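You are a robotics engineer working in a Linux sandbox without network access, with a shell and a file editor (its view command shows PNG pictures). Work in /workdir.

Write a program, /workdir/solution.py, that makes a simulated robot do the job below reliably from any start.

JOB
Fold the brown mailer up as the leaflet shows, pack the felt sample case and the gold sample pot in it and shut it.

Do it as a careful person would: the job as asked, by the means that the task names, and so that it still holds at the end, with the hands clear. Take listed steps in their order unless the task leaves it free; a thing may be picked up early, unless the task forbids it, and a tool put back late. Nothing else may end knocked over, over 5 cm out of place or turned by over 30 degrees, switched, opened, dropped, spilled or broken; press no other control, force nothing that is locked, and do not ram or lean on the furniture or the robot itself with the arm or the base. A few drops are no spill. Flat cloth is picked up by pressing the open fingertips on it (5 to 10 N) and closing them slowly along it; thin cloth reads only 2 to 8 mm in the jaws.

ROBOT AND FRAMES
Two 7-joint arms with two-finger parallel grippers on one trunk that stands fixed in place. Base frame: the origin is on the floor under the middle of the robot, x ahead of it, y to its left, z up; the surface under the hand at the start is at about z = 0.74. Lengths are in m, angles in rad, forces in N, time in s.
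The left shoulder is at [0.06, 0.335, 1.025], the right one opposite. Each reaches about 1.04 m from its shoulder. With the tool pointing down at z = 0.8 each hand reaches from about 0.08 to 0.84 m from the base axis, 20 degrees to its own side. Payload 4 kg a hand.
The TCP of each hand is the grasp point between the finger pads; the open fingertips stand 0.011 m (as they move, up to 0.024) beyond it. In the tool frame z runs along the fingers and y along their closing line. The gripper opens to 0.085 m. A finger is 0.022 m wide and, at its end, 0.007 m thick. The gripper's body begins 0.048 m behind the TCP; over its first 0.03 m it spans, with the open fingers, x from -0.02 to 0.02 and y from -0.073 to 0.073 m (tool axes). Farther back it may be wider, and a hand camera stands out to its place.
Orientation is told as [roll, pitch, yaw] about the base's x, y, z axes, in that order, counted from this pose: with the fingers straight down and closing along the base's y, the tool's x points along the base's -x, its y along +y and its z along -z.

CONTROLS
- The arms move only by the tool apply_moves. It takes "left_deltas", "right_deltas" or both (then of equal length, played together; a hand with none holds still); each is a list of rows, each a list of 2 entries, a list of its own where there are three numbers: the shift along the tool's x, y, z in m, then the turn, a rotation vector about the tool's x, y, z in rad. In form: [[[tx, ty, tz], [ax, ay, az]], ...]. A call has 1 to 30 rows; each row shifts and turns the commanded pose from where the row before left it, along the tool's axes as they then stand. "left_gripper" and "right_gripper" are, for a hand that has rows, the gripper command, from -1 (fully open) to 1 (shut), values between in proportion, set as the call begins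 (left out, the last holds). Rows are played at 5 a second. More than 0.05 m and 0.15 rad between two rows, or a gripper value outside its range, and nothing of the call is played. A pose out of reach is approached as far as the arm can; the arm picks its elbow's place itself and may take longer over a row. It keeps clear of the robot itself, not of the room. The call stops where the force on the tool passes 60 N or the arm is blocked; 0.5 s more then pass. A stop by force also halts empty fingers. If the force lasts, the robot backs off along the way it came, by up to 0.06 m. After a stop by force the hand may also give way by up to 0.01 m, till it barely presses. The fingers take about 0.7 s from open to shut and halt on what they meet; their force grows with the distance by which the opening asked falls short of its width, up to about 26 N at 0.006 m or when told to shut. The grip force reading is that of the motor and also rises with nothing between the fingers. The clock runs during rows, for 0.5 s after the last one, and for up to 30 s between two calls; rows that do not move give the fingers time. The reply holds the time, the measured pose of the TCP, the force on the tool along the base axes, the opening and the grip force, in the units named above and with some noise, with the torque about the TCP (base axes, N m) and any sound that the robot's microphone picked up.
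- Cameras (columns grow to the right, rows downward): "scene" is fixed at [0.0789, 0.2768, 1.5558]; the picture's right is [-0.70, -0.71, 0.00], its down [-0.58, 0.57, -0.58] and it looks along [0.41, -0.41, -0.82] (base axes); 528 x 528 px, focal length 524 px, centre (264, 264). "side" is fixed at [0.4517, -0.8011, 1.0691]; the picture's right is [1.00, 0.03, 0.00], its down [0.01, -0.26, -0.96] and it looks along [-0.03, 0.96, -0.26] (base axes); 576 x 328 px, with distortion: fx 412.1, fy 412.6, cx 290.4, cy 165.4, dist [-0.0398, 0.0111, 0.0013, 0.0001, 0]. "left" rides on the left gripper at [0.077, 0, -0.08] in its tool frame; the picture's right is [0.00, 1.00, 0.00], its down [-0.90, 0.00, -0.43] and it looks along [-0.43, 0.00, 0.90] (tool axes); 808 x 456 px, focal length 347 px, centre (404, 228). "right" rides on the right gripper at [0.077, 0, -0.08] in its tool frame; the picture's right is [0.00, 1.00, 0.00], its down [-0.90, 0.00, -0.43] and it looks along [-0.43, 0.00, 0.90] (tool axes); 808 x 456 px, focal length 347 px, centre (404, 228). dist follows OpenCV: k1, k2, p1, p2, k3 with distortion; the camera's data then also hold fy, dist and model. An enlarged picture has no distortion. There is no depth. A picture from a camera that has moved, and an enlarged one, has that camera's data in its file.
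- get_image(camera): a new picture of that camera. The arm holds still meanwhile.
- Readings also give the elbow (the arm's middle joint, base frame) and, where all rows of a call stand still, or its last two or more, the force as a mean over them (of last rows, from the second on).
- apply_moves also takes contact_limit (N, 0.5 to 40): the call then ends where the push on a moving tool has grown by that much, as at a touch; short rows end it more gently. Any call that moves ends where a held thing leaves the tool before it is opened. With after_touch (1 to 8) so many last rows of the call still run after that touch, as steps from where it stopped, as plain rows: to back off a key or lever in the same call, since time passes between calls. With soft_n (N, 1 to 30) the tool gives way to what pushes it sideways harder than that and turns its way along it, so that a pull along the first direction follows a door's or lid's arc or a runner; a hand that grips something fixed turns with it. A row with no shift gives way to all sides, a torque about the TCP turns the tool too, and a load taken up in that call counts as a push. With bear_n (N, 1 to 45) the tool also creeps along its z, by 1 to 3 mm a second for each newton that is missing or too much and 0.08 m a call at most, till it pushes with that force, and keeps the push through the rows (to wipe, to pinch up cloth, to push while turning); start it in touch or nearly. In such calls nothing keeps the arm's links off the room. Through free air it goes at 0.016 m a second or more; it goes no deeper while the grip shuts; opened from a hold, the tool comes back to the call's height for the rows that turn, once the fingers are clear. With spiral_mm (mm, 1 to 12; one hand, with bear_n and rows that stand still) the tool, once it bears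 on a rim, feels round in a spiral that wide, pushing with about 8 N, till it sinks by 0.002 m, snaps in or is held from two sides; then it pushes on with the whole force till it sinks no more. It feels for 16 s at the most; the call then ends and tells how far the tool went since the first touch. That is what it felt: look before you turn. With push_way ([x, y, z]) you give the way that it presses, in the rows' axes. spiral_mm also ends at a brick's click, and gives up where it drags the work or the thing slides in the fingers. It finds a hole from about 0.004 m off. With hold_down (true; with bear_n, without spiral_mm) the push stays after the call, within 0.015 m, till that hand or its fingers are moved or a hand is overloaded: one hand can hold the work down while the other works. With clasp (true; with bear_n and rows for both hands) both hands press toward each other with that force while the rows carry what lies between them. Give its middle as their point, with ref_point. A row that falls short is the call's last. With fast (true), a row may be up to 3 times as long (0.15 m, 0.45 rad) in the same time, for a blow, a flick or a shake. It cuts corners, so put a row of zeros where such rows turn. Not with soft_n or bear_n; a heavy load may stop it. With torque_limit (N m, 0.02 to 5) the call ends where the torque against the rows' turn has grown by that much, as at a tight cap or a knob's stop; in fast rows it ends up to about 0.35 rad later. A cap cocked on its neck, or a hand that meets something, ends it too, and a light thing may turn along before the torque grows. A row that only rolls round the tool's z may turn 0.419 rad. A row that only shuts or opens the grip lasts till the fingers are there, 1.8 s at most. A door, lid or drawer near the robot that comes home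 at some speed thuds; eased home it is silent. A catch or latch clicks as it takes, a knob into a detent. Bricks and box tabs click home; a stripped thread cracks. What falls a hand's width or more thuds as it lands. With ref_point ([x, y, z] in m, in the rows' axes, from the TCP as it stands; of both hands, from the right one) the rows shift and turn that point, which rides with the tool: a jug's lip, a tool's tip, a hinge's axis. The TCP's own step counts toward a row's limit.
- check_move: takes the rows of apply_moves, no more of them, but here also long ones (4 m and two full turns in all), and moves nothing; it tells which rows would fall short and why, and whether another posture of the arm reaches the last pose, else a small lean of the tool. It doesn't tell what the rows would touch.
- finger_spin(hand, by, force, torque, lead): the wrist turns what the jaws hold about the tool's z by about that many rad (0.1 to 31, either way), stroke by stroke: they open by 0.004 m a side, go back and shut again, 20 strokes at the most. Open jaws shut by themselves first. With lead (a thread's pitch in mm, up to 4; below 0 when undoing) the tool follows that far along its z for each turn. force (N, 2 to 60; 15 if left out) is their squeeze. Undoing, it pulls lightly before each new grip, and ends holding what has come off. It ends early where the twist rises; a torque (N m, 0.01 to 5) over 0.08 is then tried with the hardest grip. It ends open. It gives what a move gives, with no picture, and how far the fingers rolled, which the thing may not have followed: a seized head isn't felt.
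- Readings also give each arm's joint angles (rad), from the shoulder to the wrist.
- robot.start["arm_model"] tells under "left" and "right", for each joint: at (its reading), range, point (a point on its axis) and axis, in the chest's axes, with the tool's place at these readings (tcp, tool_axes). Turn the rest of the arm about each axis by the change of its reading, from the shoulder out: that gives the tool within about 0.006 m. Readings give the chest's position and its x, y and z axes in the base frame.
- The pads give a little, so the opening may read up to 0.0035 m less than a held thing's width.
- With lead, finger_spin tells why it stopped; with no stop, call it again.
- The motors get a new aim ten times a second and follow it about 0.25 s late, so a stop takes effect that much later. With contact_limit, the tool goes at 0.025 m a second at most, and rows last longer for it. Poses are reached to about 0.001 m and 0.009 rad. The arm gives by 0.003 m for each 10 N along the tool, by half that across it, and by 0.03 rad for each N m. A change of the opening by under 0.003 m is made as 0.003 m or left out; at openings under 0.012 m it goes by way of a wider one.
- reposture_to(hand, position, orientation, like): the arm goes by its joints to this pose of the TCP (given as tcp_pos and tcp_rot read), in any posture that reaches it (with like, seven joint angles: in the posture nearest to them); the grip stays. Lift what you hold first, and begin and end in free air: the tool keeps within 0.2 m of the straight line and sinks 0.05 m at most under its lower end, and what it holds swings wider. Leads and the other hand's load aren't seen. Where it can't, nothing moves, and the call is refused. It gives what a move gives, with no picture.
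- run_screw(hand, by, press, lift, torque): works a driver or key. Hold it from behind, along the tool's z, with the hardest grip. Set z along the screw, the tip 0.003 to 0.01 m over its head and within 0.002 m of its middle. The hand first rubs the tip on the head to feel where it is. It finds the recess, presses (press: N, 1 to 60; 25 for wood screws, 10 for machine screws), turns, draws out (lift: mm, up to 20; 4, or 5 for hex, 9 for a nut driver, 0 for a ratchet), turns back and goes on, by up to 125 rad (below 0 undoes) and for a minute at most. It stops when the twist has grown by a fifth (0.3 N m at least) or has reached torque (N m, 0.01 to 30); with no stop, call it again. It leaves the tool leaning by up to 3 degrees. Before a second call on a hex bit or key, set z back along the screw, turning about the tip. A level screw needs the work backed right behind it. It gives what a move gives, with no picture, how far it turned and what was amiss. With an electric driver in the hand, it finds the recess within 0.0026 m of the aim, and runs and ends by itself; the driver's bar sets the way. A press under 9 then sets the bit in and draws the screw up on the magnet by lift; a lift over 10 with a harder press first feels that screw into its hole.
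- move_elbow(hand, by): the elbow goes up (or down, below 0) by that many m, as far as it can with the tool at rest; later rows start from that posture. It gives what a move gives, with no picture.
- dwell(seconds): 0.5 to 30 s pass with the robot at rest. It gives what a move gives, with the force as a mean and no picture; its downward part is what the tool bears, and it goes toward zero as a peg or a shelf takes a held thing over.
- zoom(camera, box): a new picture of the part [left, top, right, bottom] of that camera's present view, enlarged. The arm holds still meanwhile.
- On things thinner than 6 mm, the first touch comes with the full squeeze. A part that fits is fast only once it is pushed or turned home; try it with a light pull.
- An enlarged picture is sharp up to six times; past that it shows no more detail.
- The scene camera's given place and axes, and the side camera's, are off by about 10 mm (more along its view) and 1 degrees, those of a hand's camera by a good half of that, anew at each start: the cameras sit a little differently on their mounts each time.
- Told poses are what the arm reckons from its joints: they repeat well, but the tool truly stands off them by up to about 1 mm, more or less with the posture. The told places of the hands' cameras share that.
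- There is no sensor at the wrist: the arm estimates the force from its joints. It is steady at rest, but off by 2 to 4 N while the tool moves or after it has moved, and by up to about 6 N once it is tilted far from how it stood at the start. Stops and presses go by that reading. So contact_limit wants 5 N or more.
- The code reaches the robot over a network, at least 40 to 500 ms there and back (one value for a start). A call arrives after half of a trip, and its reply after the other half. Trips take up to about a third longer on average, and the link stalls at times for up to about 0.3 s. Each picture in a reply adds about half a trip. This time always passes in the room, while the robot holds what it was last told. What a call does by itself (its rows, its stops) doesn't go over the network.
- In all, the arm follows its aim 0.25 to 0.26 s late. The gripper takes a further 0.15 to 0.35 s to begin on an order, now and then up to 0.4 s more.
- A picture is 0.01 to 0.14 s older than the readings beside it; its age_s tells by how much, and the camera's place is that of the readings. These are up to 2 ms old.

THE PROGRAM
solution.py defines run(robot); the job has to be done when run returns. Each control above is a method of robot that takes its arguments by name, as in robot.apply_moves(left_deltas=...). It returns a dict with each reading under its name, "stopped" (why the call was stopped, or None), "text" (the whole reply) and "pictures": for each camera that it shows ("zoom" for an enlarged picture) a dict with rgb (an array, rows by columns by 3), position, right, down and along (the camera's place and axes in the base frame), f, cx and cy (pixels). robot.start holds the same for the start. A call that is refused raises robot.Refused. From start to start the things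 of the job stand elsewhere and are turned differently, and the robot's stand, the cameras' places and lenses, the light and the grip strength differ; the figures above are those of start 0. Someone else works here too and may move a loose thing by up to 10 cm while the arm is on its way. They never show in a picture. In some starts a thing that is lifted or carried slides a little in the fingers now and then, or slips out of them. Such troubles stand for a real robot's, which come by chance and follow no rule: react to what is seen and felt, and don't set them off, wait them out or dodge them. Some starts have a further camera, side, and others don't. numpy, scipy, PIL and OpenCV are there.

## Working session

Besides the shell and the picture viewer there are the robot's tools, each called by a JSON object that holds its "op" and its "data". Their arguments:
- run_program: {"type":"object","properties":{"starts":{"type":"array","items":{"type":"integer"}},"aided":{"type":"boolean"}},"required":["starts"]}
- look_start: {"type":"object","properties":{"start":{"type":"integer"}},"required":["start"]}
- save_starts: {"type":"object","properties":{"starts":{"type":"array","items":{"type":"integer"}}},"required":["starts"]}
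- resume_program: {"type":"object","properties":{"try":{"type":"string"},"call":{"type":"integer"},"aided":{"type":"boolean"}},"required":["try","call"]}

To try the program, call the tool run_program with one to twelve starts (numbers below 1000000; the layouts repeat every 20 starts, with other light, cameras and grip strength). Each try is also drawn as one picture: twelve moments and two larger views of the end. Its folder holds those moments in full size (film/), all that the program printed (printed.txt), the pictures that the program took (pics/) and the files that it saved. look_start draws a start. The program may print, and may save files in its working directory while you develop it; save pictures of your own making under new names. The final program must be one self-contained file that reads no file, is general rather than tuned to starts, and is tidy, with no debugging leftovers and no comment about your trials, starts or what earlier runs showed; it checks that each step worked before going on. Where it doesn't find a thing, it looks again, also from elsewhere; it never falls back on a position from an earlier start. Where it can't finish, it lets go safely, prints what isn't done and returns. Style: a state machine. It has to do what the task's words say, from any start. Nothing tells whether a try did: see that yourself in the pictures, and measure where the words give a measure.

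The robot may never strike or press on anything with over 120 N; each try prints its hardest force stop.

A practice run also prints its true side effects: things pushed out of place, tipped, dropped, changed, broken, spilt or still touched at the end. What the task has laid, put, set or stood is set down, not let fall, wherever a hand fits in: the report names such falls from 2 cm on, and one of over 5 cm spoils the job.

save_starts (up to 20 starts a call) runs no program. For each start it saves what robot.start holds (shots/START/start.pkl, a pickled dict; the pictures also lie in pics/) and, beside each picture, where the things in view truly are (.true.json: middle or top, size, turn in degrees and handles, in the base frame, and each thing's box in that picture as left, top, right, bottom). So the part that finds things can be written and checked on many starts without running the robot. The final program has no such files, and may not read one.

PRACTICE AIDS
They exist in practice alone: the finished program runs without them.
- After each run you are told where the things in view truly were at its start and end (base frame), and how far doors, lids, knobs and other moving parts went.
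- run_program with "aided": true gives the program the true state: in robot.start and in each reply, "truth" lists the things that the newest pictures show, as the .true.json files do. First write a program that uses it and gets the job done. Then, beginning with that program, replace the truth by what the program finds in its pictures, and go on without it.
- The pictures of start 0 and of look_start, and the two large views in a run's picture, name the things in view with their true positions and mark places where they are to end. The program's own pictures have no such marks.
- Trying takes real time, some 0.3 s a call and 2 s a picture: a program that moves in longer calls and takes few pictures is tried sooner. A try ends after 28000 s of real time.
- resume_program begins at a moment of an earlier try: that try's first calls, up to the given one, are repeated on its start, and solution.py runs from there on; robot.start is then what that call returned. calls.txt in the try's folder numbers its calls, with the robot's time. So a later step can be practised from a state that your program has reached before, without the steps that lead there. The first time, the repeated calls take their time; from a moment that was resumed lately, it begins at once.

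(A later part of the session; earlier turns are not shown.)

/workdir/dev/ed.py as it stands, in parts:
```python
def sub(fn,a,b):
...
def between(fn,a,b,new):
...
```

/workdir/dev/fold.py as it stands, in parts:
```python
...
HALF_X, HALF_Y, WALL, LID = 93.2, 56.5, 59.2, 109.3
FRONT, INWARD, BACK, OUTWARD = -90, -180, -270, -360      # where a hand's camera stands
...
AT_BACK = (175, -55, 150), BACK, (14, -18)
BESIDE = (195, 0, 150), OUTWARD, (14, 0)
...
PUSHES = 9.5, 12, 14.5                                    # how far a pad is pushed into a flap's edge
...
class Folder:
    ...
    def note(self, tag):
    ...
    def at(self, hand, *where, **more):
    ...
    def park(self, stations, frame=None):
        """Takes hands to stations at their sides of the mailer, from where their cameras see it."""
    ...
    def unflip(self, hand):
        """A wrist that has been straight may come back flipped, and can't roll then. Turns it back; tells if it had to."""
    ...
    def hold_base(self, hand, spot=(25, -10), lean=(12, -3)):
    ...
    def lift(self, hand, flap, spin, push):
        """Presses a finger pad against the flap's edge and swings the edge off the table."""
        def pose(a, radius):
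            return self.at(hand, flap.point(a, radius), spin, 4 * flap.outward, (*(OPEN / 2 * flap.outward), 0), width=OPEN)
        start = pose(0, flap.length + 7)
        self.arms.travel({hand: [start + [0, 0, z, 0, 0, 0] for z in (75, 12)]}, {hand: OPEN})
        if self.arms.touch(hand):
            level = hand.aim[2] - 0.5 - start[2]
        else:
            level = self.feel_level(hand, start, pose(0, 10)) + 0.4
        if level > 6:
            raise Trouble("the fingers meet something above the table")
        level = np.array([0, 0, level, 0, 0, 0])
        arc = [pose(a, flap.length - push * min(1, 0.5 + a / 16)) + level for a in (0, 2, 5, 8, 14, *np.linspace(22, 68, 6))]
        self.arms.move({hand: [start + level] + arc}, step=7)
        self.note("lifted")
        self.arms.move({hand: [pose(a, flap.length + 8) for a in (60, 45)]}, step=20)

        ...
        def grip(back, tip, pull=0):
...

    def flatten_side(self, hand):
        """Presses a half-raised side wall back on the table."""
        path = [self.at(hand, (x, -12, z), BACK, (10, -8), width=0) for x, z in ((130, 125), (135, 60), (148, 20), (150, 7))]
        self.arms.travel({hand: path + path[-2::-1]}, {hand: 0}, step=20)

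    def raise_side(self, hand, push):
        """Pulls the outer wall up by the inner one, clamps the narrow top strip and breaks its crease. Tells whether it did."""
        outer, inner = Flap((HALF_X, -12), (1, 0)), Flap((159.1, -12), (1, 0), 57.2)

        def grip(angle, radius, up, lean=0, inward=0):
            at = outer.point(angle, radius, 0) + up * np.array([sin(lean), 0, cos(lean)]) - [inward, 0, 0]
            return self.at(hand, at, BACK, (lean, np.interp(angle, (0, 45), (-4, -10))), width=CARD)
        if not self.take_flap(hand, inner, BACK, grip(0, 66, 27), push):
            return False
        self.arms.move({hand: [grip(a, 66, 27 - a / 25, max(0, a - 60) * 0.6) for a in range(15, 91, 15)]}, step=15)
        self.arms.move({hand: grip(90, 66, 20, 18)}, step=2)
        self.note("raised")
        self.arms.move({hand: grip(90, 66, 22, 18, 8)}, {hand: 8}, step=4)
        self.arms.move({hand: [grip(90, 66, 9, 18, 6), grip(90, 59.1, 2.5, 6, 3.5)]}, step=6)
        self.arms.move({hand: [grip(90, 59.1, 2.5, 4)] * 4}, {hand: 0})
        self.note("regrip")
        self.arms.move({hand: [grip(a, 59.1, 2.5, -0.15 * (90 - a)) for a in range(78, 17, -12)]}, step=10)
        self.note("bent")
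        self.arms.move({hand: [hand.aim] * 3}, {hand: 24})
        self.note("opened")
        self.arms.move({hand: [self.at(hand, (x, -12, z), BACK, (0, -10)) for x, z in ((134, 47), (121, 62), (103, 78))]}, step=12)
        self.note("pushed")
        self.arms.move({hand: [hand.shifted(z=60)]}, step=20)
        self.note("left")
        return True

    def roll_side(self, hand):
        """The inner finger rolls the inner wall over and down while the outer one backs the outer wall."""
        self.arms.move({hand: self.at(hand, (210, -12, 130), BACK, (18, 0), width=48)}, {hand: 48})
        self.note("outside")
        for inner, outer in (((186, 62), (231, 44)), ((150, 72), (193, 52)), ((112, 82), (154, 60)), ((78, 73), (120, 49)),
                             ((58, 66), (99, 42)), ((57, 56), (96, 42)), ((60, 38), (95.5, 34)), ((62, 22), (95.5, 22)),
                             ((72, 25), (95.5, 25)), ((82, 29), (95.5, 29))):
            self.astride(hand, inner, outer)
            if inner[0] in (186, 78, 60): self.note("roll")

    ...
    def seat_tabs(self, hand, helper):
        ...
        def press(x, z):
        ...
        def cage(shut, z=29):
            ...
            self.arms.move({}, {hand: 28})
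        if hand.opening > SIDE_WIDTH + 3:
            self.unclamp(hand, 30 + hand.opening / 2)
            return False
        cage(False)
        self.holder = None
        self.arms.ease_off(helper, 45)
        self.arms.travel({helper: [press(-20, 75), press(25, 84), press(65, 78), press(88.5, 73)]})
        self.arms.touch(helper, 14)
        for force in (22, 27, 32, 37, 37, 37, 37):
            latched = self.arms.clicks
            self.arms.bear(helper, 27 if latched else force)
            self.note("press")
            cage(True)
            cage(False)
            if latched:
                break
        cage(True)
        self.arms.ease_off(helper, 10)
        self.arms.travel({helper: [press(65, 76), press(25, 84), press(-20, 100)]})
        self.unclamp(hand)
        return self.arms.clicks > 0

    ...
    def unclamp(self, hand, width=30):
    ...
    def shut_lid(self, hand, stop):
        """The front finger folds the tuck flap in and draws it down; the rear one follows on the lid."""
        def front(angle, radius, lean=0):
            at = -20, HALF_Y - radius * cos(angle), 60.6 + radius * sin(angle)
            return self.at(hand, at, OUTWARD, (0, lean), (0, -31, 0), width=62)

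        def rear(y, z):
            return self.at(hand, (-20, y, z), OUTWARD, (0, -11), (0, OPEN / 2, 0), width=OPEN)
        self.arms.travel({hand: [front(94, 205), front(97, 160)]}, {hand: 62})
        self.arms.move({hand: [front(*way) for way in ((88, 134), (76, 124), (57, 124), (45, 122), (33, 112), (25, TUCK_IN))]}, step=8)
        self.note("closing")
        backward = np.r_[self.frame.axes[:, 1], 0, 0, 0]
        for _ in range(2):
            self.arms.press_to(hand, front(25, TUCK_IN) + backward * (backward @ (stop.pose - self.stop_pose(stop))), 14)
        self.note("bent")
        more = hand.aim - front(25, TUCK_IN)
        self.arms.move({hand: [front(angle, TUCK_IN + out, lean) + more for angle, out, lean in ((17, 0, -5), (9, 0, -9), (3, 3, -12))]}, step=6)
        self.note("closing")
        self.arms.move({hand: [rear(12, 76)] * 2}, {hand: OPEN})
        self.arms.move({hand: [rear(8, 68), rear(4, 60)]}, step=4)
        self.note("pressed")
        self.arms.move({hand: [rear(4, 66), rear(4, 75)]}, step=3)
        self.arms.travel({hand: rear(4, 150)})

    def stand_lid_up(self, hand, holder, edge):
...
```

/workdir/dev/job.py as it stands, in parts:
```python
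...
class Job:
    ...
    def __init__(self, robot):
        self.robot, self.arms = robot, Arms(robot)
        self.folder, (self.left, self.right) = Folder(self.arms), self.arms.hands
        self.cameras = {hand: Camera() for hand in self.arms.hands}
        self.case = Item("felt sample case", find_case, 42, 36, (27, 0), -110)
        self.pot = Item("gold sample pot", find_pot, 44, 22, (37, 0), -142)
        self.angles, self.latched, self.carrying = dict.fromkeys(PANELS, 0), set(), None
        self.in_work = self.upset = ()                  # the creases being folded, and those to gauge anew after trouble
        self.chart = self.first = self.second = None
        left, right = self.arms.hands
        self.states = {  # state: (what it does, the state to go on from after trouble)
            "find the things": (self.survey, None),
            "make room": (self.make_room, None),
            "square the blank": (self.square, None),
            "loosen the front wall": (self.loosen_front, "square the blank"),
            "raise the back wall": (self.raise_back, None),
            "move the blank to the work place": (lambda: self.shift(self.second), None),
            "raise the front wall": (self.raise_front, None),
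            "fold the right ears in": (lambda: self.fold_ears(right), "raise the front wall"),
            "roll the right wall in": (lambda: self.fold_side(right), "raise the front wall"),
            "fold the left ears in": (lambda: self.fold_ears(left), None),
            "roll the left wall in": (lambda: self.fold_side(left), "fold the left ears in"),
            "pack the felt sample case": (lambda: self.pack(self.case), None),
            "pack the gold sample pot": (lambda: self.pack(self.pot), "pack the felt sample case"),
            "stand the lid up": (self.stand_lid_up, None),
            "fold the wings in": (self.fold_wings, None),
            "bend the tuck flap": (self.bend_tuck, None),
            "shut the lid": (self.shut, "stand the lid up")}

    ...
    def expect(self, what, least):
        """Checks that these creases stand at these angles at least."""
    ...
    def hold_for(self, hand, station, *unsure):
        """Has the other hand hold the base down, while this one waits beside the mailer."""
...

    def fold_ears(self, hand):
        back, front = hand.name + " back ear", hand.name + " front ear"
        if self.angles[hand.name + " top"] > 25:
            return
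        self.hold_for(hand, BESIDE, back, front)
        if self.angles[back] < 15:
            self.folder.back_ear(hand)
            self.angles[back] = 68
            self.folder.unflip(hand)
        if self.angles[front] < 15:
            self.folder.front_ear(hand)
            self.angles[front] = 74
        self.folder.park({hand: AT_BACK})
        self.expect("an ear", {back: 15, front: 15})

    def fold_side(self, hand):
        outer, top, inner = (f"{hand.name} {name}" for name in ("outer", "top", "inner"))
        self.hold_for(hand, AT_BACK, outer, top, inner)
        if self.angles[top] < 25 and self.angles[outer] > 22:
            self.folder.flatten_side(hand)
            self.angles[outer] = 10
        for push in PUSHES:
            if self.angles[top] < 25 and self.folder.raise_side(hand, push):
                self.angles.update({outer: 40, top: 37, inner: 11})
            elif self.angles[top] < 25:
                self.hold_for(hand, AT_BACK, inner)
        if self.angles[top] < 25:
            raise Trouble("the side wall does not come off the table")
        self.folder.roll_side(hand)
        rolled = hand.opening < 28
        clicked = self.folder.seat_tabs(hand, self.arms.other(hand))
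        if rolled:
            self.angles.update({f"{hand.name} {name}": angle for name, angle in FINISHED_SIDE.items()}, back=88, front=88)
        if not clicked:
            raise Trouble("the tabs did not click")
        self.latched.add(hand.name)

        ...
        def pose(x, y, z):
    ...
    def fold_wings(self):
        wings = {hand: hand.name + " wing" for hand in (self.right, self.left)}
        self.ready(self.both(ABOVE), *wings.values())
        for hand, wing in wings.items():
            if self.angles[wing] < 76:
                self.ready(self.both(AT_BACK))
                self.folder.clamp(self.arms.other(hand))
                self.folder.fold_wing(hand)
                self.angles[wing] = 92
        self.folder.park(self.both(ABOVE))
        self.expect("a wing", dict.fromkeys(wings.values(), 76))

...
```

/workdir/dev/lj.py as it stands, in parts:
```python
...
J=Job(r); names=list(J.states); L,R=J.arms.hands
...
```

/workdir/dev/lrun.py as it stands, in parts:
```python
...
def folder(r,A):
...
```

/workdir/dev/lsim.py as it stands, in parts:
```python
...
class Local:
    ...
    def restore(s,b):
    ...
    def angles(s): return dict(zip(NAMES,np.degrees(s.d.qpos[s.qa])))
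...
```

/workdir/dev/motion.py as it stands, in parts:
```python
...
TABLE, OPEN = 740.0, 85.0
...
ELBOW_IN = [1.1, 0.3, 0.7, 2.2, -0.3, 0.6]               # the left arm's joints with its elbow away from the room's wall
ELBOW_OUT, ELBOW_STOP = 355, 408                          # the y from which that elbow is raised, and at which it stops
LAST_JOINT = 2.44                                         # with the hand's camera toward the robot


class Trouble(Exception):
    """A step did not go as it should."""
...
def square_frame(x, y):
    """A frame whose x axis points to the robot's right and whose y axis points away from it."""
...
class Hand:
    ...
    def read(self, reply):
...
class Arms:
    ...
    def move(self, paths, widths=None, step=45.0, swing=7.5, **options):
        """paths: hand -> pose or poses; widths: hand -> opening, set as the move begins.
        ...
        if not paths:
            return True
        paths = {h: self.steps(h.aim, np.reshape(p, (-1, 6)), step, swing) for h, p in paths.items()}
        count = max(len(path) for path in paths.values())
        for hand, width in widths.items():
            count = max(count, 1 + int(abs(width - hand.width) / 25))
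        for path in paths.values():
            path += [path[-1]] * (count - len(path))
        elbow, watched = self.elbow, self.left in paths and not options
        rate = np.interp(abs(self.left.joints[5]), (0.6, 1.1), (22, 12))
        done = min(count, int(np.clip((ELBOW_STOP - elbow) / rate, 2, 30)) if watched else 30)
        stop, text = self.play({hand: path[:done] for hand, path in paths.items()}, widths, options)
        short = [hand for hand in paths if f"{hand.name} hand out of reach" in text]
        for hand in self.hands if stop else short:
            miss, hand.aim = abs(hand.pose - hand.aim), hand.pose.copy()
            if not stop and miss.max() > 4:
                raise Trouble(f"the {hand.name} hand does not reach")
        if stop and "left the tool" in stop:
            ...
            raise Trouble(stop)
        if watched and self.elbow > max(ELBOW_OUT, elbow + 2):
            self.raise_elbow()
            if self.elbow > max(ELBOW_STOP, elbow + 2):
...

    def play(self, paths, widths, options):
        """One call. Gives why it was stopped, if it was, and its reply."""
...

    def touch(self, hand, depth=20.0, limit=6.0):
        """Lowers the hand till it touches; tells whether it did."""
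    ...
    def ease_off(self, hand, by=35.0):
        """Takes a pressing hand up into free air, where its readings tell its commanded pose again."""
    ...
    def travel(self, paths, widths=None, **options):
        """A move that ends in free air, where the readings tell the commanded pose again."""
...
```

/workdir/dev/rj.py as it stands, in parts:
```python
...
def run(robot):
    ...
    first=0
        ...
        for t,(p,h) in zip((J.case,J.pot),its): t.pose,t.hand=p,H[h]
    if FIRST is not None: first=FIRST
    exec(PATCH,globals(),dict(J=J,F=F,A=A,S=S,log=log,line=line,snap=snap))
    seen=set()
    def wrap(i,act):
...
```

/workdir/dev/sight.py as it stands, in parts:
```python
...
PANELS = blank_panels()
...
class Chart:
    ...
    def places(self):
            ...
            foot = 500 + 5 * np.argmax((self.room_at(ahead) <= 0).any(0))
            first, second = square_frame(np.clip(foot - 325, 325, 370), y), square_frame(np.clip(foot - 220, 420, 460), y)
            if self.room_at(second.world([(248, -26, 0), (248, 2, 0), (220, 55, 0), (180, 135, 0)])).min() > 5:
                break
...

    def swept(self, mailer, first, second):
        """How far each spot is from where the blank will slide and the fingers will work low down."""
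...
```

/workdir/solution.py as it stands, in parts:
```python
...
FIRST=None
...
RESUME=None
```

View /workdir/t.png

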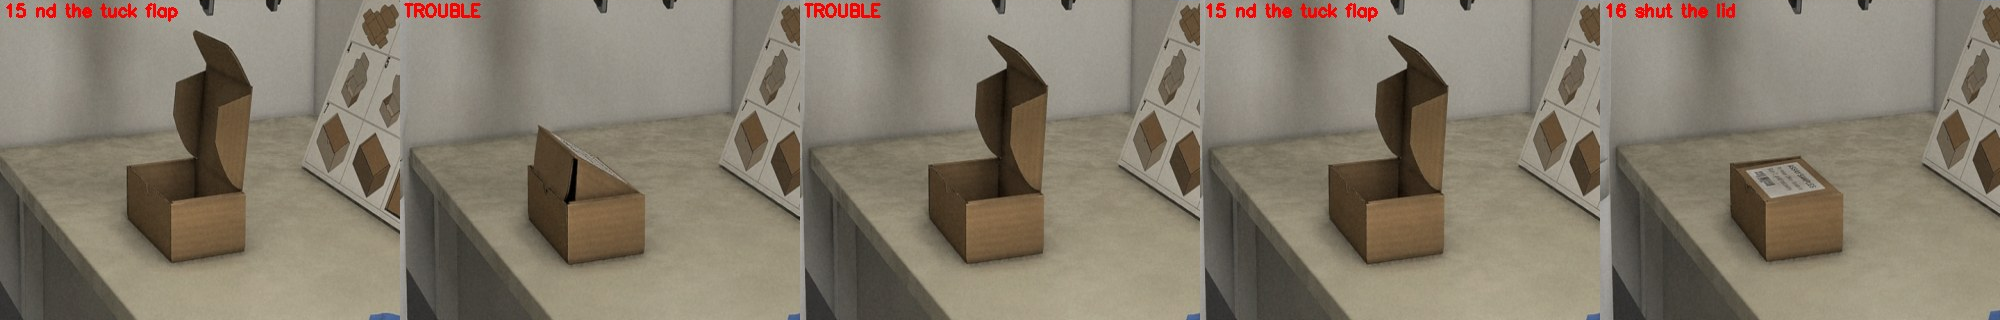

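```bash
cd /workdir; mkdir -p dev/old41; cp dev/{motion,fold,sight,job}.py dev/old41/; python - <<'E'
import sys; sys.path.insert(0,'dev')
from ed import *
# 3. elbow watch
sub('motion','''        elbow, watched = self.elbow, self.left in paths and not options
        rate = np.interp(abs(self.left.joints[5]), (0.6, 1.1), (22, 12))
        done = min(count, int(np.clip((ELBOW_STOP - elbow) / rate, 2, 30)) if watched else 30)
''','''        elbow, watched = self.elbow, self.left in paths and not options
        done = min(count, self.safe_rows(paths[self.left]) if watched else 30)
''')
sub('motion','''        if watched and self.elbow > max(ELBOW_OUT, elbow + 2):
''','''        if watched and self.elbow > max(ELBOW_UP if self.left.aim[5] > SLANT else ELBOW_OUT, elbow + 2):
''')
sub('motion','''    def play(self, paths, widths, options):''','''    def safe_rows(self, path):
        """How many rows the left hand may go before its elbow is looked at again."""
        rate = np.interp(abs(self.left.joints[5]), (0.6, 1.1), (22, 12))
        upright = next((k for k, pose in enumerate(path) if pose[5] > SLANT), 30)
        return int(np.clip((ELBOW_STOP - self.elbow) / rate, 2, min(upright + 4, 30)))

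    def play(self, paths, widths, options):''')
sub('motion','''ELBOW_OUT, ELBOW_STOP = 355, 408                          # the y from which that elbow is raised, and at which it stops
''','''ELBOW_OUT, ELBOW_STOP = 355, 408                          # the y from which that elbow is raised, and at which it stops
SLANT, ELBOW_UP = 23, 290                                 # a hand that leans out this far draws it along: it is raised sooner
''')
# 6. front wall's edge and the table's edge
sub('sight','''            first, second = square_frame(np.clip(foot - 325, 325, 370), y), square_frame(np.clip(foot - 220, 420, 460), y)
''','''            x = np.clip(foot - 325, 325, 370)
            if self.near + 97 < x < self.near + 140:                # the front wall must not end at the table's edge
                x = max(self.near + 97, 300)
            first, second = square_frame(x, y), square_frame(np.clip(foot - 220, 420, 460), y)
''')
sub('fold','pose(0, 10)) + 0.4','pose(0, 10)) - 1')
# 1. walls upright
sub('fold','''    def flatten_side(self, hand):''','''    def right_back_wall(self, hand):
        """Pushes the back wall, which sweeping an ear leaves leaning out, upright by the tuck flap."""
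        path = [self.at(hand, at, OUTWARD, (12, 4), (0, -6.7, 0), width=0) for at in ((185, 0, 190), (175, 120, 202), (55, 120, 202))]
        self.arms.travel({hand: path}, {hand: 0})
        self.arms.move({hand: self.at(hand, (55, HALF_Y - 2, 202), OUTWARD, (12, 4), (0, -6.7, 0), width=0)}, step=15)
        self.arms.travel({hand: path[::-1]})

    def right_front_wall(self, hand):
        path = [self.at(hand, at, BACK, (12, -4), (0, 11, 0), width=0) for at in ((150, -85, 90), (68, -82, 50))]
        self.arms.travel({hand: path}, {hand: 0})
        self.arms.move({hand: self.at(hand, (68, -HALF_Y - 1, 50), BACK, (12, -4), (0, 11, 0), width=0)}, step=6)
        self.arms.travel({hand: path[::-1]})

    def flatten_side(self, hand):''')
for a,b in (('right_back_wall','prop_back_wall'),('right_front_wall','prop_front_wall')): sub('fold',a,b)
# 2. seat_tabs
sub('fold','''        self.arms.touch(helper, 14)
        for force in''','''        self.arms.touch(helper, 14)
        top = helper.pose[2]
        for force in''')
sub('fold','''            self.note("press")
            cage(True)
''','''            self.note("press")
            if helper.pose[2] < top - 14:
                break
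            cage(True)
''')
sub('fold','''        self.arms.ease_off(helper, 10)
        self.arms.travel({helper: [press(65, 76), press(25, 84), press(-20, 100)]})
        self.unclamp(hand)
''','''        self.arms.ease_off(helper, max(10, top + 4 - helper.pose[2]))
        self.arms.travel({helper: [press(65, 76), press(25, 84), press(-20, 100)]})
        if not self.arms.clicks:
            self.hold_base(helper)
        self.unclamp(hand)
''')
# raise_side: blocked outer wall
sub('fold','''        self.note("raised")
''','''        self.note("raised")
        if hand.opening > 10:
            self.arms.move({hand: [hand.aim] * 2 + [grip(45, 66, 50)]}, {hand: 50}, step=12)
            raise Trouble("the outer wall does not come up")
''')
# 5. lid
sub('fold','(0, lean), (0, -31, 0), width=62)','(0, lean), (0, -25, 0), width=50)')
sub('fold','front(97, 160)]}, {hand: 62})','front(97, 160)]}, {hand: 50})')
sub('fold','''        self.arms.move({hand: [rear(12, 76)] * 2}, {hand: OPEN})
        self.arms.move({hand: [rear(8, 68), rear(4, 60)]}, step=4)
        self.note("pressed")
        self.arms.move({hand: [rear(4, 66), rear(4, 75)]}, step=3)
        self.arms.travel({hand: rear(4, 150)})
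''','''        self.arms.move({hand: [rear(2, 75)] * 2}, {hand: OPEN})
        self.arms.move({hand: [rear(-1, 68), rear(-3, 60)]}, step=4)
        self.note("pressed")
        self.arms.move({hand: [rear(-3, 66), rear(-3, 75)]}, step=3)
        self.arms.travel({hand: rear(-3, 150)})
''')
# 4. flags
sub('job','''        self.in_work = self.upset = ()  ''','''        self.swept = set()                              # the ears and wings whose sweep went all the way
        self.in_work = self.upset = ()  ''')
between('job','    def fold_ears(self, hand):','        self.folder.roll_side(hand)','''    def fold_ears(self, hand):
        back, front = hand.name + " back ear", hand.name + " front ear"
        if self.angles[hand.name + " outer"] > 22:
            return
        self.hold_for(hand, BESIDE, back, front)
        for ear, sweep, prop in (back, self.folder.back_ear, self.folder.prop_back_wall), (front, self.folder.front_ear, self.folder.prop_front_wall):
            if ear not in self.swept or self.angles[ear] < 15:
                sweep(hand)
                self.angles[ear] = 70
                self.swept.add(ear)
                self.folder.unflip(hand)
                if not self.latched:
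                    prop(hand)
        self.folder.park({hand: AT_BACK})
        self.expect("an ear", {back: 15, front: 15})

    def fold_side(self, hand):
        outer, top, inner = (f"{hand.name} {name}" for name in ("outer", "top", "inner"))
        self.swept.clear()
        self.hold_for(hand, AT_BACK, outer, top, inner)
        if self.angles[top] < 25 and self.angles[outer] > 22:
            self.folder.flatten_side(hand)
            self.angles[outer] = 10
        for push in PUSHES:
            if self.angles[outer] <= 22 and self.folder.raise_side(hand, push):
                self.angles.update({outer: 40, top: 37, inner: 11})
            elif self.angles[outer] <= 22:
                self.hold_for(hand, AT_BACK, inner)
        if self.angles[outer] <= 22:
            raise Trouble("the side wall does not come off the table")
''')
sub('job','''            if self.angles[wing] < 76:
''','''            if wing not in self.swept or self.angles[wing] < 45:
''')
sub('job','''                self.angles[wing] = 92
''','''                self.angles[wing] = 92
                self.swept.add(wing)
''')
sub('job','dict.fromkeys(wings.values(), 76)','dict.fromkeys(wings.values(), 45)')
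sub('rj','''    if FIRST is not None: first=FIRST
''','''    if FIRST is not None: first=FIRST
    if RESUME: J.swept={k for k,a in J.angles.items() if a>50 and 'wing' in k}
''')
E
cat dev/ed.py; sed -n '/def fold_side/,/# -- the things/p' dev/job.py | tail -14; sed -n 1,200p dev/lj.py | grep -n "pk\|argv" | cut -c1-220; ls /tmp/j14_*
```

```text
def sub(fn,a,b):
    fn='/workdir/dev/'+fn+'.py'; s=open(fn).read(); assert s.count(a)==1,(fn,a,s.count(a)); open(fn,'w').write(s.replace(a,b))
def between(fn,a,b,new):
    fn='/workdir/dev/'+fn+'.py'; s=open(fn).read(); assert s.count(a)==1,(fn,a); i=s.index(a); j=s.index(b,i); open(fn,'w').write(s[:i]+new+s[j:])
            elif self.angles[outer] <= 22:
                self.hold_for(hand, AT_BACK, inner)
        if self.angles[outer] <= 22:
            raise Trouble("the side wall does not come off the table")
        self.folder.roll_side(hand)
        rolled = hand.opening < 28
        clicked = self.folder.seat_tabs(hand, self.arms.other(hand))
        if rolled:
            self.angles.update({f"{hand.name} {name}": angle for name, angle in FINISHED_SIDE.items()}, back=88, front=88)
        if not clicked:
            raise Trouble("the tabs did not click")
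        self.latched.add(hand.name)

    # -- the things
9:n=int(sys.argv[1]); a=int(sys.argv[2]) if len(sys.argv)>2 else 0; b=int(sys.argv[3]) if len(sys.argv)>3 else 99
17:    pickle.dump((r.state(),[vars(h) for h in(L,R)],[vars(J.cameras[h]) for h in(L,R)],J.angles,J.latched,J.chart,J.first,J.second,F.frame,nm(F.holder),F.held,nm(F.clamper),[(t.pose,nm(t.hand)) for t in(J.case,J.pot)])
19:    F=J.folder; st,hs,cs,J.angles,J.latched,J.chart,J.first,J.second,F.frame,ho,F.held,cl,its=pickle.load(open(f'/tmp/j{n}_{a}.pk','rb')); r.restore(st); J.arms.take(r.start); H={None:None,'left':L,'right':R}
/tmp/j14_0.pk
/tmp/j14_1.pk
/tmp/j14_10.pk
/tmp/j14_11.pk
/tmp/j14_12.pk
/tmp/j14_13.pk
/tmp/j14_14.pk
/tmp/j14_15.pk
/tmp/j14_16.pk
/tmp/j14_2.pk
/tmp/j14_3.pk
/tmp/j14_4.pk
/tmp/j14_5.pk
/tmp/j14_6.pk
/tmp/j14_7.pk
/tmp/j14_8.pk
/tmp/j14_9.pk
```

```bash
cd /workdir; sed -i 's/self\.swept/self.folded/g' dev/job.py; sed -i 's/J\.swept=/J.folded=/' dev/rj.py; grep -n "folded" dev/job.py | cut -c1-140; cat /tmp/flt | cut -c1-300; (timeout 500 python dev/lj.py 14 7 8 2>&1 | bash /tmp/flt | cut -c1-150 | grep -v "see" | head -32) & (timeout 500 python dev/lj.py 14 16 16 2>&1 | bash /tmp/flt | cut -c1-150 | grep -v "see" | head -8 > /tmp/o16); wait; echo; cat /tmp/o16
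```

```text
33:        self.folded = set()                              # the ears and wings whose sweep went all the way
34:        self.in_work = self.upset = ()                  # the creases being folded, and those to gauge anew after trouble
73:        print("Done: the mailer is folded, packed and shut.")
315:            if ear not in self.folded or self.angles[ear] < 15:
318:                self.folded.add(ear)
327:        self.folded.clear()
467:            if wing not in self.folded or self.angles[wing] < 45:
472:                self.folded.add(wing)
sed -E 's/ [lr](fe|be|out|top|in)(8[89]|9[012])//g' | cut -c1-300
Traceback (most recent call last):
  File "/workdir/dev/lj.py", line 51, in <module>
    try: J.run()
         ~~~~~^^
  File "dev/job.py", line 62, in run
    action()
    ~~~~~~^^
  File "/workdir/dev/lj.py", line 45, in go
  File "dev/job.py", line 45, in <lambda>
    "fold the right ears in": (lambda: self.fold_ears(right), "raise the front wall"),
                                       ~~~~~~~~~~~~~~^^^^^^^
  File "dev/job.py", line 311, in fold_ears
    if self.angles[hand.name + " outer"] > 22:
       ~~~~~~~~~~~^^^^^^^^^^^^^^^^^^^^^^
KeyError: 'right outer'

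Trouble at 'shut the lid': the lid did not stay shut
TROUBLE    t552 [447 -52] -86 front81 back92 lid40 tuck64 rwing89 lwing89 | Rback0:front=6
Trouble at 'shut the lid': the lid did not stay shut
TROUBLE    t590 [424 -53] -85 front81 back91 lid43 tuck64 rwing89 lwing89 | Rback0:front=6
Trouble at 'shut the lid': the lid did not stay shut
TROUBLE    t626 [420 -49] -85 front81 back92 lid43 tuck64 rwing89 lwing90 | 
Trouble at 'shut the lid': the lid did not stay shut
TROUBLE    t664 [396 -51] -84 front81 back90 lid44 tuck64 rwing89 lwing90 | Rback0:front=6
```

```bash
cd /workdir; python - <<'E'
s=open('dev/lj.py').read()
s=s.replace("r.restore(st);","r.restore(st); J.angles={**dict.fromkeys(PANELS,0),**J.angles};",1); open('dev/lj.py','w').write(s)
E
grep -n "PANELS\|exec\|environ" dev/lj.py | cut -c1-200; (V=1 timeout 500 python dev/lj.py 14 7 8 2>&1 | bash /tmp/flt | cut -c1-170 | grep -v "see" | head -24) & (V=1 timeout 500 python dev/lj.py 14 16 16 2>&1 | bash /tmp/flt | cut -c1-170 | grep -v "see" | head -5 > /tmp/o16); wait; echo; cat /tmp/o16
```

```text
4:for _f in('motion','fold','sight','job'): exec(compile(open(f'dev/{_f}.py').read(),f'dev/{_f}.py','exec'))
19:    F=J.folder; st,hs,cs,J.angles,J.latched,J.chart,J.first,J.second,F.frame,ho,F.held,cl,its=pickle.load(open(f'/tmp/j{n}_{a}.pk','rb')); r.restore(st); J.angles={**dict.fromkeys(PANELS,0),**J.ang
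36:    if os.environ.get('K'): print('     L',L.tip_in(J.folder.frame).round(),round(L.spin_in(J.folder.frame)),'E',round(J.arms.elbow),np.round(J.arms.reply['left_joint angles'],1),{k:round(v) for k,
39:J.track=tr; J.folder.note=lambda t:rep(r,'  '+t) if os.environ.get('V') else None
49:def retreat(): rep(r,'TROUBLE'); r.snap('trouble'); ret(); os.environ.get('X') and sys.exit()
  ear      t183 [459 -56] -90 front87 back85 tuck-2 rfe-45 rbe133 lfe-45 lbe-44 | Rback0:rbe=6 Rcoup0:rwing=0 Lblock:lid=1
  ear      t198 [459 -56] -90 front83 back85 tuck-2 rfe137 rbe70 lfe-45 lbe-44 | Rfoll0:rfe=1 Rback1:rfe=2 Rfoll1:rfe=3 Rknuckle1:rfe=3
7  right ears in t204 [459 -56] -90 front88 back85 tuck-2 rfe74 rbe70 lfe-45 lbe-44 | Rknuckle1:rfe=3 Rfoll1:rfe=2 Rback1:rfe=1
  lifted   t211 [459 -55] -90 front88 back84 tuck-2 rfe74 rbe70 rin61 lfe-45 lbe-44 | 
  pinched  t216 [459 -55] -90 front87 back84 tuck-3 rfe74 rbe69 rout3 rtop9 rin78 lfe-45 lbe-44 | 
  raised   t220 [459 -55] -90 front84 back83 tuck-3 rtop-5 rin-13 lfe-45 lbe-43 | 
  regrip   t224 [460 -54] -90 front84 back84 tuck-3 lfe-45 lbe-44 | Rknuckle1:rin=2
  bent     t227 [460 -55] -90 front84 back84 tuck-3 rfe75 rbe71 rout19 rtop79 rin3 lfe-44 lbe-44 | 
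  opened   t228 [460 -55] -90 front84 back84 tuck-3 rfe75 rbe71 rout21 rtop51 rin21 lfe-44 lbe-44 | Rknuckle0:rin=1
  pushed   t230 [460 -54] -89 front83 back83 tuck-3 rfe82 rbe82 rout55 rtop47 rin16 lfe-44 lbe-44 | Rknuckle0:rin=1
  left     t231 [460 -54] -89 front83 back83 tuck-3 rfe79 rbe79 rout43 rtop39 rin10 lfe-44 lbe-44 | 
  outside  t232 [461 -54] -89 front83 back83 tuck-3 rfe79 rbe79 rout43 rtop39 rin10 lfe-44 lbe-44 | 
  roll     t234 [461 -53] -89 front83 back83 tuck-3 rfe79 rbe79 rout43 rtop39 rin10 lfe-44 lbe-44 | 
  roll     t238 [461 -52] -88 front83 back83 tuck-3 rfe85 rbe85 rout65 rtop65 rin32 lfe-44 lbe-44 | 
  roll     t241 [462 -51] -87 front84 back84 tuck-3 rout87 rtop93 rin45 lfe-44 lbe-44 | 
  shut     t245 [462 -52] -87 front85 back85 tuck-3 lfe-44 lbe-44 | CLICK=1
  press    t255 [462 -54] -87 front85 back84 tuck-3 lfe-44 lbe-44 | 
8  right wall in t265 [467 -56] -90 front85 back84 tuck-3 lfe-44 lbe-44 | Lback0:rtop=24

  closing  t533 [476 -50] -85 front85 back92 lid53 tuck103 rwing89 lwing90 | 
  bent     t536 [475 -50] -85 front85 back92 lid44 tuck117 rwing89 lwing90 | 
  closing  t538 [474 -49] -85 front85 back92 lid70 tuck118 rwing89 lwing89 | 
  pressed  t540 [447 -52] -85 front80 back92 lid74 tuck96 rwing89 lwing89 | Rback0:front=6
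Trouble at 'shut the lid': the lid did not stay shut
```

```bash
cd /workdir; python - <<'E'
import sys; sys.path.insert(0,'dev')
from ed import *
sub('fold','''        def rear(y, z):
            return self.at(hand, (-20, y, z), OUTWARD, (0, -11), (0, OPEN / 2, 0), width=OPEN)
''','''        def rear(y, z, lean=-3, width=OPEN):
            return self.at(hand, (-20, y, z), OUTWARD, (0, lean), (0, width / 2, 0), width=width)
''')
sub('fold','''        self.arms.move({hand: [rear(2, 75)] * 2}, {hand: OPEN})
        self.arms.move({hand: [rear(-1, 68), rear(-3, 60)]}, step=4)
        self.note("pressed")
        self.arms.move({hand: [rear(-3, 66), rear(-3, 75)]}, step=3)
        self.arms.travel({hand: rear(-3, 150)})
''','''        self.arms.move({hand: [rear(4, 72, -5, 62)] * 2}, {hand: 62})
        self.note("closing")
        self.arms.move({hand: [rear(3, 68)] * 2}, {hand: OPEN})
        self.arms.move({hand: rear(2, 60)}, step=4)
        self.note("pressed")
        self.arms.move({hand: rear(2, 75)}, step=3)
        self.arms.travel({hand: rear(2, 150)})
''')
E
V=1 X=1 timeout 500 python dev/lj.py 14 16 16 2>&1 | bash /tmp/flt | cut -c1-170 | grep -v "see" | head -6
python dev/build.py dev RESUME=runs/038_start120/state15.pkl FIRST=13 'NOTES=()' 'SNAPS=()'
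```

```text
  closing  t533 [476 -50] -85 front85 back92 lid53 tuck103 rwing89 lwing90 | 
  bent     t536 [475 -50] -85 front85 back92 lid44 tuck117 rwing89 lwing90 | 
  closing  t538 [474 -49] -85 front85 back92 lid70 tuck118 rwing89 lwing89 | 
  closing  t539 [473 -49] -85 front81 back92 lid75 tuck95 rwing89 lwing89 | 
  pressed  t541 [471 -48] -84 front81 back92 lid89 tuck90 rwing88 lwing89 | 
Trouble at 'shut the lid': the lid did not stay shut
resume at call 438
1718 lines
```

```bash
cd /workdir; python dev/build.py dev RESUME=runs/041_start202/state7.pkl FIRST=6 'NOTES=()' 'SNAPS=(7,16)'
```

```text
resume at call 226
1718 lines
```

{"op": "resume_program", "data": {"try": "041_start202", "call": 226, "aided": true}}

```text
start 202: the program ran to its end; ended at 988 s after 357 calls; force stops 0; side effects: none; picture: runs/042_start202/film.png
truly, at the start (base frame, m): brown mailer middle [0.383, 0.05, 0.741], turned -116.0 degrees; felt sample case middle [0.542, 0.289, 0.748], turned 125.0 degrees; brown mailer inside top [0.387, 0.048, 0.743], turned -116.0 degrees; gold sample pot middle [0.633, -0.182, 0.748], turned 118.0 degrees; brown mailer right lid wing middle [0.493, -0.117, 0.741], turned to 0.0 degrees (shut 90.0, open 0.0); brown mailer right back ear middle [0.41, -0.09, 0.741], turned to 0.0 degrees (shut 90.0, open 0.0); brown mailer left inner wall middle [0.465, 0.22, 0.741], turned to 0.0 degrees (shut 90.0, open 0.0); brown mailer tuck flap middle [0.61, -0.059, 0.741], turned to -0.0 degrees (shut 90.0, open 0.0); brown mailer lid middle [0.537, -0.024, 0.741], turned to -0.0 degrees (shut 90.0, open 0.0); brown mailer left wall top middle [0.451, 0.191, 0.741], turned to 0.0 degrees (shut 90.0, open 0.0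); brown mailer left outer wall middle [0.436, 0.161, 0.741], turned to -0.0 degrees (shut 90.0, open 0.0); brown mailer left back ear middle [0.509, 0.117, 0.741], turned to 0.0 degrees (shut 90.0, open 0.0); brown mailer back wall middle [0.461, 0.013, 0.741], turned to -0.0 degrees (shut 90.0, open 0.0); brown mailer right wall top middle [0.316, -0.09, 0.741], turned to 0.0 degrees (shut 90.0, open 0.0); brown mailer right inner wall middle [0.302, -0.12, 0.741], turned to 0.0 degrees (shut 90.0, open 0.0); brown mailer left front ear middle [0.357, 0.19, 0.741], turned to -0.0 degrees (shut 90.0, open 0.0)
truly, at the end (base frame, m): brown mailer middle [0.462, -0.061, 0.741], turned -89.0 degrees; felt sample case middle [0.464, -0.034, 0.751], turned 21.0 degrees; brown mailer inside top [0.466, -0.061, 0.743], turned -89.0 degrees; gold sample pot middle [0.464, -0.1, 0.751], turned 142.0 degrees; brown mailer left wall top middle [0.461, 0.029, 0.8], turned to 90.6 degrees (shut 90.0, open 0.0); brown mailer right wall top middle [0.464, -0.151, 0.801], turned to 86.1 degrees (shut 90.0, open 0.0); brown mailer left outer wall middle [0.461, 0.032, 0.771], turned to 89.5 degrees (shut 90.0, open 0.0); brown mailer left lid wing middle [0.461, 0.019, 0.777], turned to 93.9 degrees (shut 90.0, open 0.0); brown mailer left inner wall middle [0.461, 0.025, 0.771], turned to 88.7 degrees (shut 90.0, open 0.0); brown mailer right outer wall middle [0.464, -0.155, 0.771], turned to 89.5 degrees (shut 90.0, open 0.0); brown mailer right lid wing middle [0.464, -0.143, 0.777], turned to 90.9 degrees (shut 90.0, open 0.0); brown mailer left back ear middle [0.492, 0.03, 0.769], turned to 89.5 degrees (shut 90.0, open 0.0); brown mailer left front ear middle [0.429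, 0.028, 0.77], turned to 89.5 degrees (shut 90.0, open 0.0); brown mailer right inner wall middle [0.464, -0.147, 0.772], turned to 93.2 degrees (shut 90.0, open 0.0); brown mailer right front ear middle [0.432, -0.152, 0.77], turned to 89.5 degrees (shut 90.0, open 0.0); brown mailer right back ear middle [0.495, -0.151, 0.769], turned to 89.5 degrees (shut 90.0, open 0.0)
truly, parts that move: brown mailer right lid wing turns from 90 (shut) to 0 (open) degrees: 0 at the start, 0 to 172 on the way, 90.9 at the end; brown mailer right back ear turns from 90 (shut) to 0 (open) degrees: 0 at the start, -68.7 to 127.8 on the way, 89.5 at the end; brown mailer left inner wall turns from 90 (shut) to 0 (open) degrees: 0 at the start, -13.1 to 107.5 on the way, 88.7 at the end; brown mailer tuck flap turns from 90 (shut) to 0 (open) degrees: -0 at the start, -28.5 to 118.1 on the way, 88.5 at the end; brown mailer lid turns from 90 (shut) to 0 (open) degrees: -0 at the start, -24.1 to 91.1 on the way, 91.1 at the end; brown mailer left wall top turns from 90 (shut) to 0 (open) degrees: 0 at the start, -3.6 to 99 on the way, 90.6 at the end; brown mailer left outer wall turns from 90 (shut) to 0 (open) degrees: -0 at the start, -2.2 to 90.4 on the way, 89.5 at the end; brown mailer left back ear turns from 90 (shut) to 0 (open) degrees: 0 at the start, -68.7 to 134.5 on the way, 89.5 at the end
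Done: the mailer is folded, packed and shut.
```

```bash
cd /workdir; cat runs/042_start202/log.txt | grep -E "^ *(ear|7 |pushed|shut|press|8 |9 |behind|flat|wing|closing|bent.*lid|pressed|16 |# *[0-9]+ (move_e|repost) l)" | sed -E 's/ [lr](fe|be|out|in)-?[0-9]+//g; s/ tuck[0-9] / /; s/ t[0-9]+ / /; s/L\[[^]]*\]w(85|10) //; s/(.wing9. ?)+//' | cut -c1-130; /tmp/sm runs/042_start202
```

```text
  ear      #241 [458 -55] -89.0 0 front93 back80 L[-6,7,32]w0 R[0,0,-2]w0 E231 q6 [ 0.5 -0.5]
  ear      #250 [459 -56] -89.0 0 front82 back90 L[-4,6,31]w0 R[0,0,-2]w0 E228 q6 [ 0.5 -0.5]
7 ight ears in #259 [459 -56] -89.0 0 front89 back90 L[-4,5,30]w0 R[1,1,0]w0 E228 q6 [0.5 0.4]
  pushed   #277 [461 -60] -89.0 0 front81 back79 rtop40 L[-4,2,32]w0 R[0,0,0]w24 E227 q6 [0.5 0.7]
  shut     #292 [461 -60] -89.0 0 front82 back82 rtop68 L[-2,2,30]w0 R[0,-4,-4]w9 E227 q6 [ 0.5 -0.1]
  # 297 move_e l E 239 [ 0.3  0.8 -0.3  2.   0.9 -0.5  1.6]
  press    #300 [461 -62] -89.0 1 front82 back82 rtop73 L[-2,5,18]w0 R[2,-2,-2]w15 E293 q6 [-0.5 -0.1]
  press    #303 [463 -62] -90.0 3 front83 back83 rtop80 L[-4,8,27]w0 R[2,-4,-2]w15 E216 q6 [-0.6 -0.1]
  press    #306 [464 -63] -91.0 3 front87 back87 rtop95 L[-3,8,28]w0 R[3,-5,-1]w15 E215 q6 [-0.6 -0.1]
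  # 314 move_e l E 263 [ 0.3  0.7 -0.5  1.9  0.2  0.2  2.3]
8 ight wall in #317 [462 -58] -89.0 0 front88 back88 rtop93 L[0,-1,0]w0 R[0,0,-1]w30 E319 q6 [-0.6 -0.1]
  # 322 repost l E 287 [ 0.7  0.2  0.2  2.3 -0.3  0.3 -0.3]
  # 339 move_e l E 269 [ 0.2  0.8 -0.   2.2 -2.   0.5  0.1]
  ear      #340 [462 -58] -89.0 0 front88 back88 rtop93 L[-1,1,1]w0 R[-3,-2,31]w0 E312 q6 [0.3 0.3]
  # 342 move_e l E 297 [ 0.2  0.6 -0.4  2.2 -2.7 -0.1  0.7]
  # 345 repost l E 286 [ 0.9  0.1  0.4  2.3  0.   0.3 -2.1]
  ear      #350 [462 -58] -89.0 0 front88 back88 rtop93 L[1,3,-1]w0 R[-3,-1,32]w0 E356 q6 [-0.3  0.8]
9 left ears in #354 [463 -58] -89.0 0 front88 back88 rtop93 L[1,0,-2]w0 R[-3,-1,32]w0 E319 q6 [0.3 0.8]
  pushed   #378 [463 -58] -89.0 0 front86 back86 rtop88 ltop43 L[1,2,-3]w24 R[-1,1,30]w0 E179 q6 [0.6 0.8]
  # 384 move_e l E 331 [ 0.   0.6 -0.2  2.1 -0.6  0.5  0.3]
  # 390 move_e l E 258 [ 0.3  0.6 -0.   2.1 -1.4  0.4  0.9]
  shut     #398 [464 -58] -89.0 0 front87 back87 rtop88 ltop73 L[2,1,4]w9 R[0,1,30]w0 E166 q6 [-0.5  0.8]
  press    #404 [463 -59] -89.0 2 front89 back89 rtop88 ltop95 L[0,-1,-1]w14 R[0,0,22]w0 E164 q6 [-0.5  0.4]
  # 415 repost l E 284 [ 1.   0.1  0.5  2.3 -0.   0.3 -0.5]
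  # 451 repost l E 284 [ 0.7  0.2  0.2  2.3 -0.3  0.3 -0.3]
  behind   #490 [465 -62] -89.0 0 front89 back89 rtop88 ltop94 R[0,0,-1]w0 E287 q6 [0.1 0.6]
  flat     #491 [469 -60] -87.0 0 front89 back86 lid-14 rwing172 rtop87 ltop93 R[-2,0,-2]w0 E57 q6 [0.1 0.8]
  wing     #492 [465 -61] -89.0 0 front89 back89 rtop87 ltop93 R[-1,0,-2]w0 E58 q6 [0.1 1.3]
  # 502 move_e l E 324 [ 0.   0.6  0.   1.6 -0.6  1.1  0.3]
  behind   #504 [465 -62] -89.0 0 front89 back89 rtop88 ltop92 L[0,-1,0]w0 R[1,2,-2]w10 E324 q6 [ 0.1 -0.3]
  # 507 move_e l E 317 [ 0.1  0.6 -0.2  1.9 -0.9  0.6  0.5]
  # 509 move_e l E 304 [ 0.1  0.6 -0.4  2.1 -1.5  0.2  1. ]
  flat     #511 [469 -64] -90.0 1 front90 lid-14 rtop88 lwing172 ltop92 L[-5,2,-1]w0 R[4,0,-1]w10 E326 q6 [ 0.1 -0.3]
  # 513 move_e l E 293 [ 0.2  0.5 -0.3  2.1 -1.5  0.2  1. ]
  # 515 move_e l E 314 [ 0.1  0.5 -0.2  2.1 -1.2  0.5  0.7]
  # 517 move_e l E 326 [ 0.   0.5 -0.1  2.1 -0.9  0.8  0.6]
  wing     #517 [465 -62] -89.0 0 front90 back89 rtop87 lwing94 ltop92 L[0,1,0]w0 R[1,1,-2]w10 E327 q6 [ 0.2 -0.3]
  # 554 move_e l E 318 [ 0.1  1.  -0.1  1.4 -0.7  1.   0.3]
  closing  #558 [467 -61] -89.0 0 front90 back91 lid51 tuck102 rtop86 lwing94 ltop91 L[2,0,0]w0 R[-3,2,2]w50 E318 q6 [0.3 0.9]
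  bent     #560 [468 -62] -89.0 0 front90 back91 lid49 tuck115 rtop86 lwing94 ltop91 L[3,0,0]w0 R[-4,2,2]w50 E313 q6 [0.9 0.9]
  closing  #561 [468 -62] -89.0 0 front90 back91 lid69 tuck118 rtop86 lwing94 ltop91 L[3,0,0]w0 R[0,0,6]w52 E313 q6 [0.9 0.5]
  closing  #562 [464 -61] -89.0 0 front89 back91 lid75 tuck101 rtop86 lwing94 ltop91 L[0,0,-1]w0 R[0,0,2]w62 E313 q6 [0.9 0.7]
  pressed  #564 [463 -61] -89.0 0 front89 back91 lid87 tuck92 ltop91 L[0,-1,0]w0 R[3,1,3]w85 E313 q6 [0.9 0.7]
  # 569 move_e l E 317 [ 0.1  0.9 -0.1  1.4 -0.7  1.1  0.3]
16 shut the lid #583 [462 -61] -89.0 0 rtop86 lwing94 ltop91 R[2,2,-2]w85 E255 q6 [1.2 1. ]
== runs/042_start202
 >8:rtop93 rin86 >10:ltop93 >14:rwing91 lwing94 >15:lid-7 tuck44 >bent:lid49 tuck115 >16:rtop86 ltop91 #583 t985 Emax 358
```

```bash
cd /workdir; python - <<'E'
import sys; sys.path.insert(0,'dev')
from ed import *
between('fold','    def prop_back_wall(self, hand):','    def flatten_side(self, hand):','')
sub('fold','''    def roll_side(self, hand):''','''    def prop_walls(self, hand):
        """Raising a side wall tips the front and back walls out by their ears. Pushes them upright again."""
        for way, lean, path in ((-1, 4, ((105, 95, 138), (68, 82, 50), (68, HALF_Y + 1, 50))),
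                                (1, 0, ((135, -10, 200), (130, 115, 202), (55, 115, 202), (55, HALF_Y - 2, 202)))):
            poses = [self.at(hand, (x, way * y, z), BACK, (12, way * lean), (0, -11 * way, 0), width=0) for x, y, z in path]
            self.arms.travel({hand: poses[:-1]}, {hand: 0})
            self.arms.move({hand: poses[-1]}, step=10)
            self.arms.travel({hand: poses[-2::-1]})
        self.note("propped")

    def roll_side(self, hand):''')
sub('job','''        for ear, sweep, prop in (back, self.folder.back_ear, self.folder.prop_back_wall), (front, self.folder.front_ear, self.folder.prop_front_wall):''','''        for ear, sweep in (back, self.folder.back_ear), (front, self.folder.front_ear):''')
sub('job','''                self.folder.unflip(hand)
                if not self.latched:
                    prop(hand)
''','''                self.folder.unflip(hand)
''')
sub('job','''        self.folder.roll_side(hand)
''','''        if not self.latched:
            self.folder.prop_walls(hand)
        self.folder.roll_side(hand)
''')
E
V=1 X=1 timeout 500 python dev/lj.py 14 7 8 2>&1 | bash /tmp/flt | cut -c1-170 | grep -v "see" | sed -n '11,15p;17,22p'
python dev/build.py dev RESUME=runs/041_start202/state7.pkl FIRST=6 LAST=8 'NOTES=()' 'SNAPS=()'
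```

```text
  left     t221 [460 -54] -89 front83 back83 tuck-3 rfe79 rbe79 rout43 rtop39 rin10 lfe-44 lbe-44 | 
  propped  t231 [462 -52] -88 front84 back83 rfe80 rbe79 rout43 rtop38 rin10 lfe-44 lbe-44 | 
  outside  t232 [462 -51] -87 front84 back83 rfe80 rbe79 rout43 rtop38 rin10 lfe-44 lbe-44 | 
  roll     t234 [462 -51] -87 front83 back83 rfe79 rbe79 rout43 rtop38 rin10 lfe-44 lbe-44 | 
  roll     t238 [463 -50] -87 front83 back83 rfe85 rbe85 rout65 rtop65 rin32 lfe-44 lbe-43 | Rback1:rin=0
  shut     t244 [463 -50] -86 front84 back84 tuck-2 lfe-44 lbe-44 | Rknuckle1:front=5 CLICK=1
  press    t255 [463 -54] -86 front85 back84 tuck-2 lfe-44 lbe-44 | Lback0:rtop=27
8  right wall in t265 [470 -55] -90 front85 back84 tuck-2 lfe-44 lbe-44 | Lback0:rtop=27
resume at call 226
1715 lines
```

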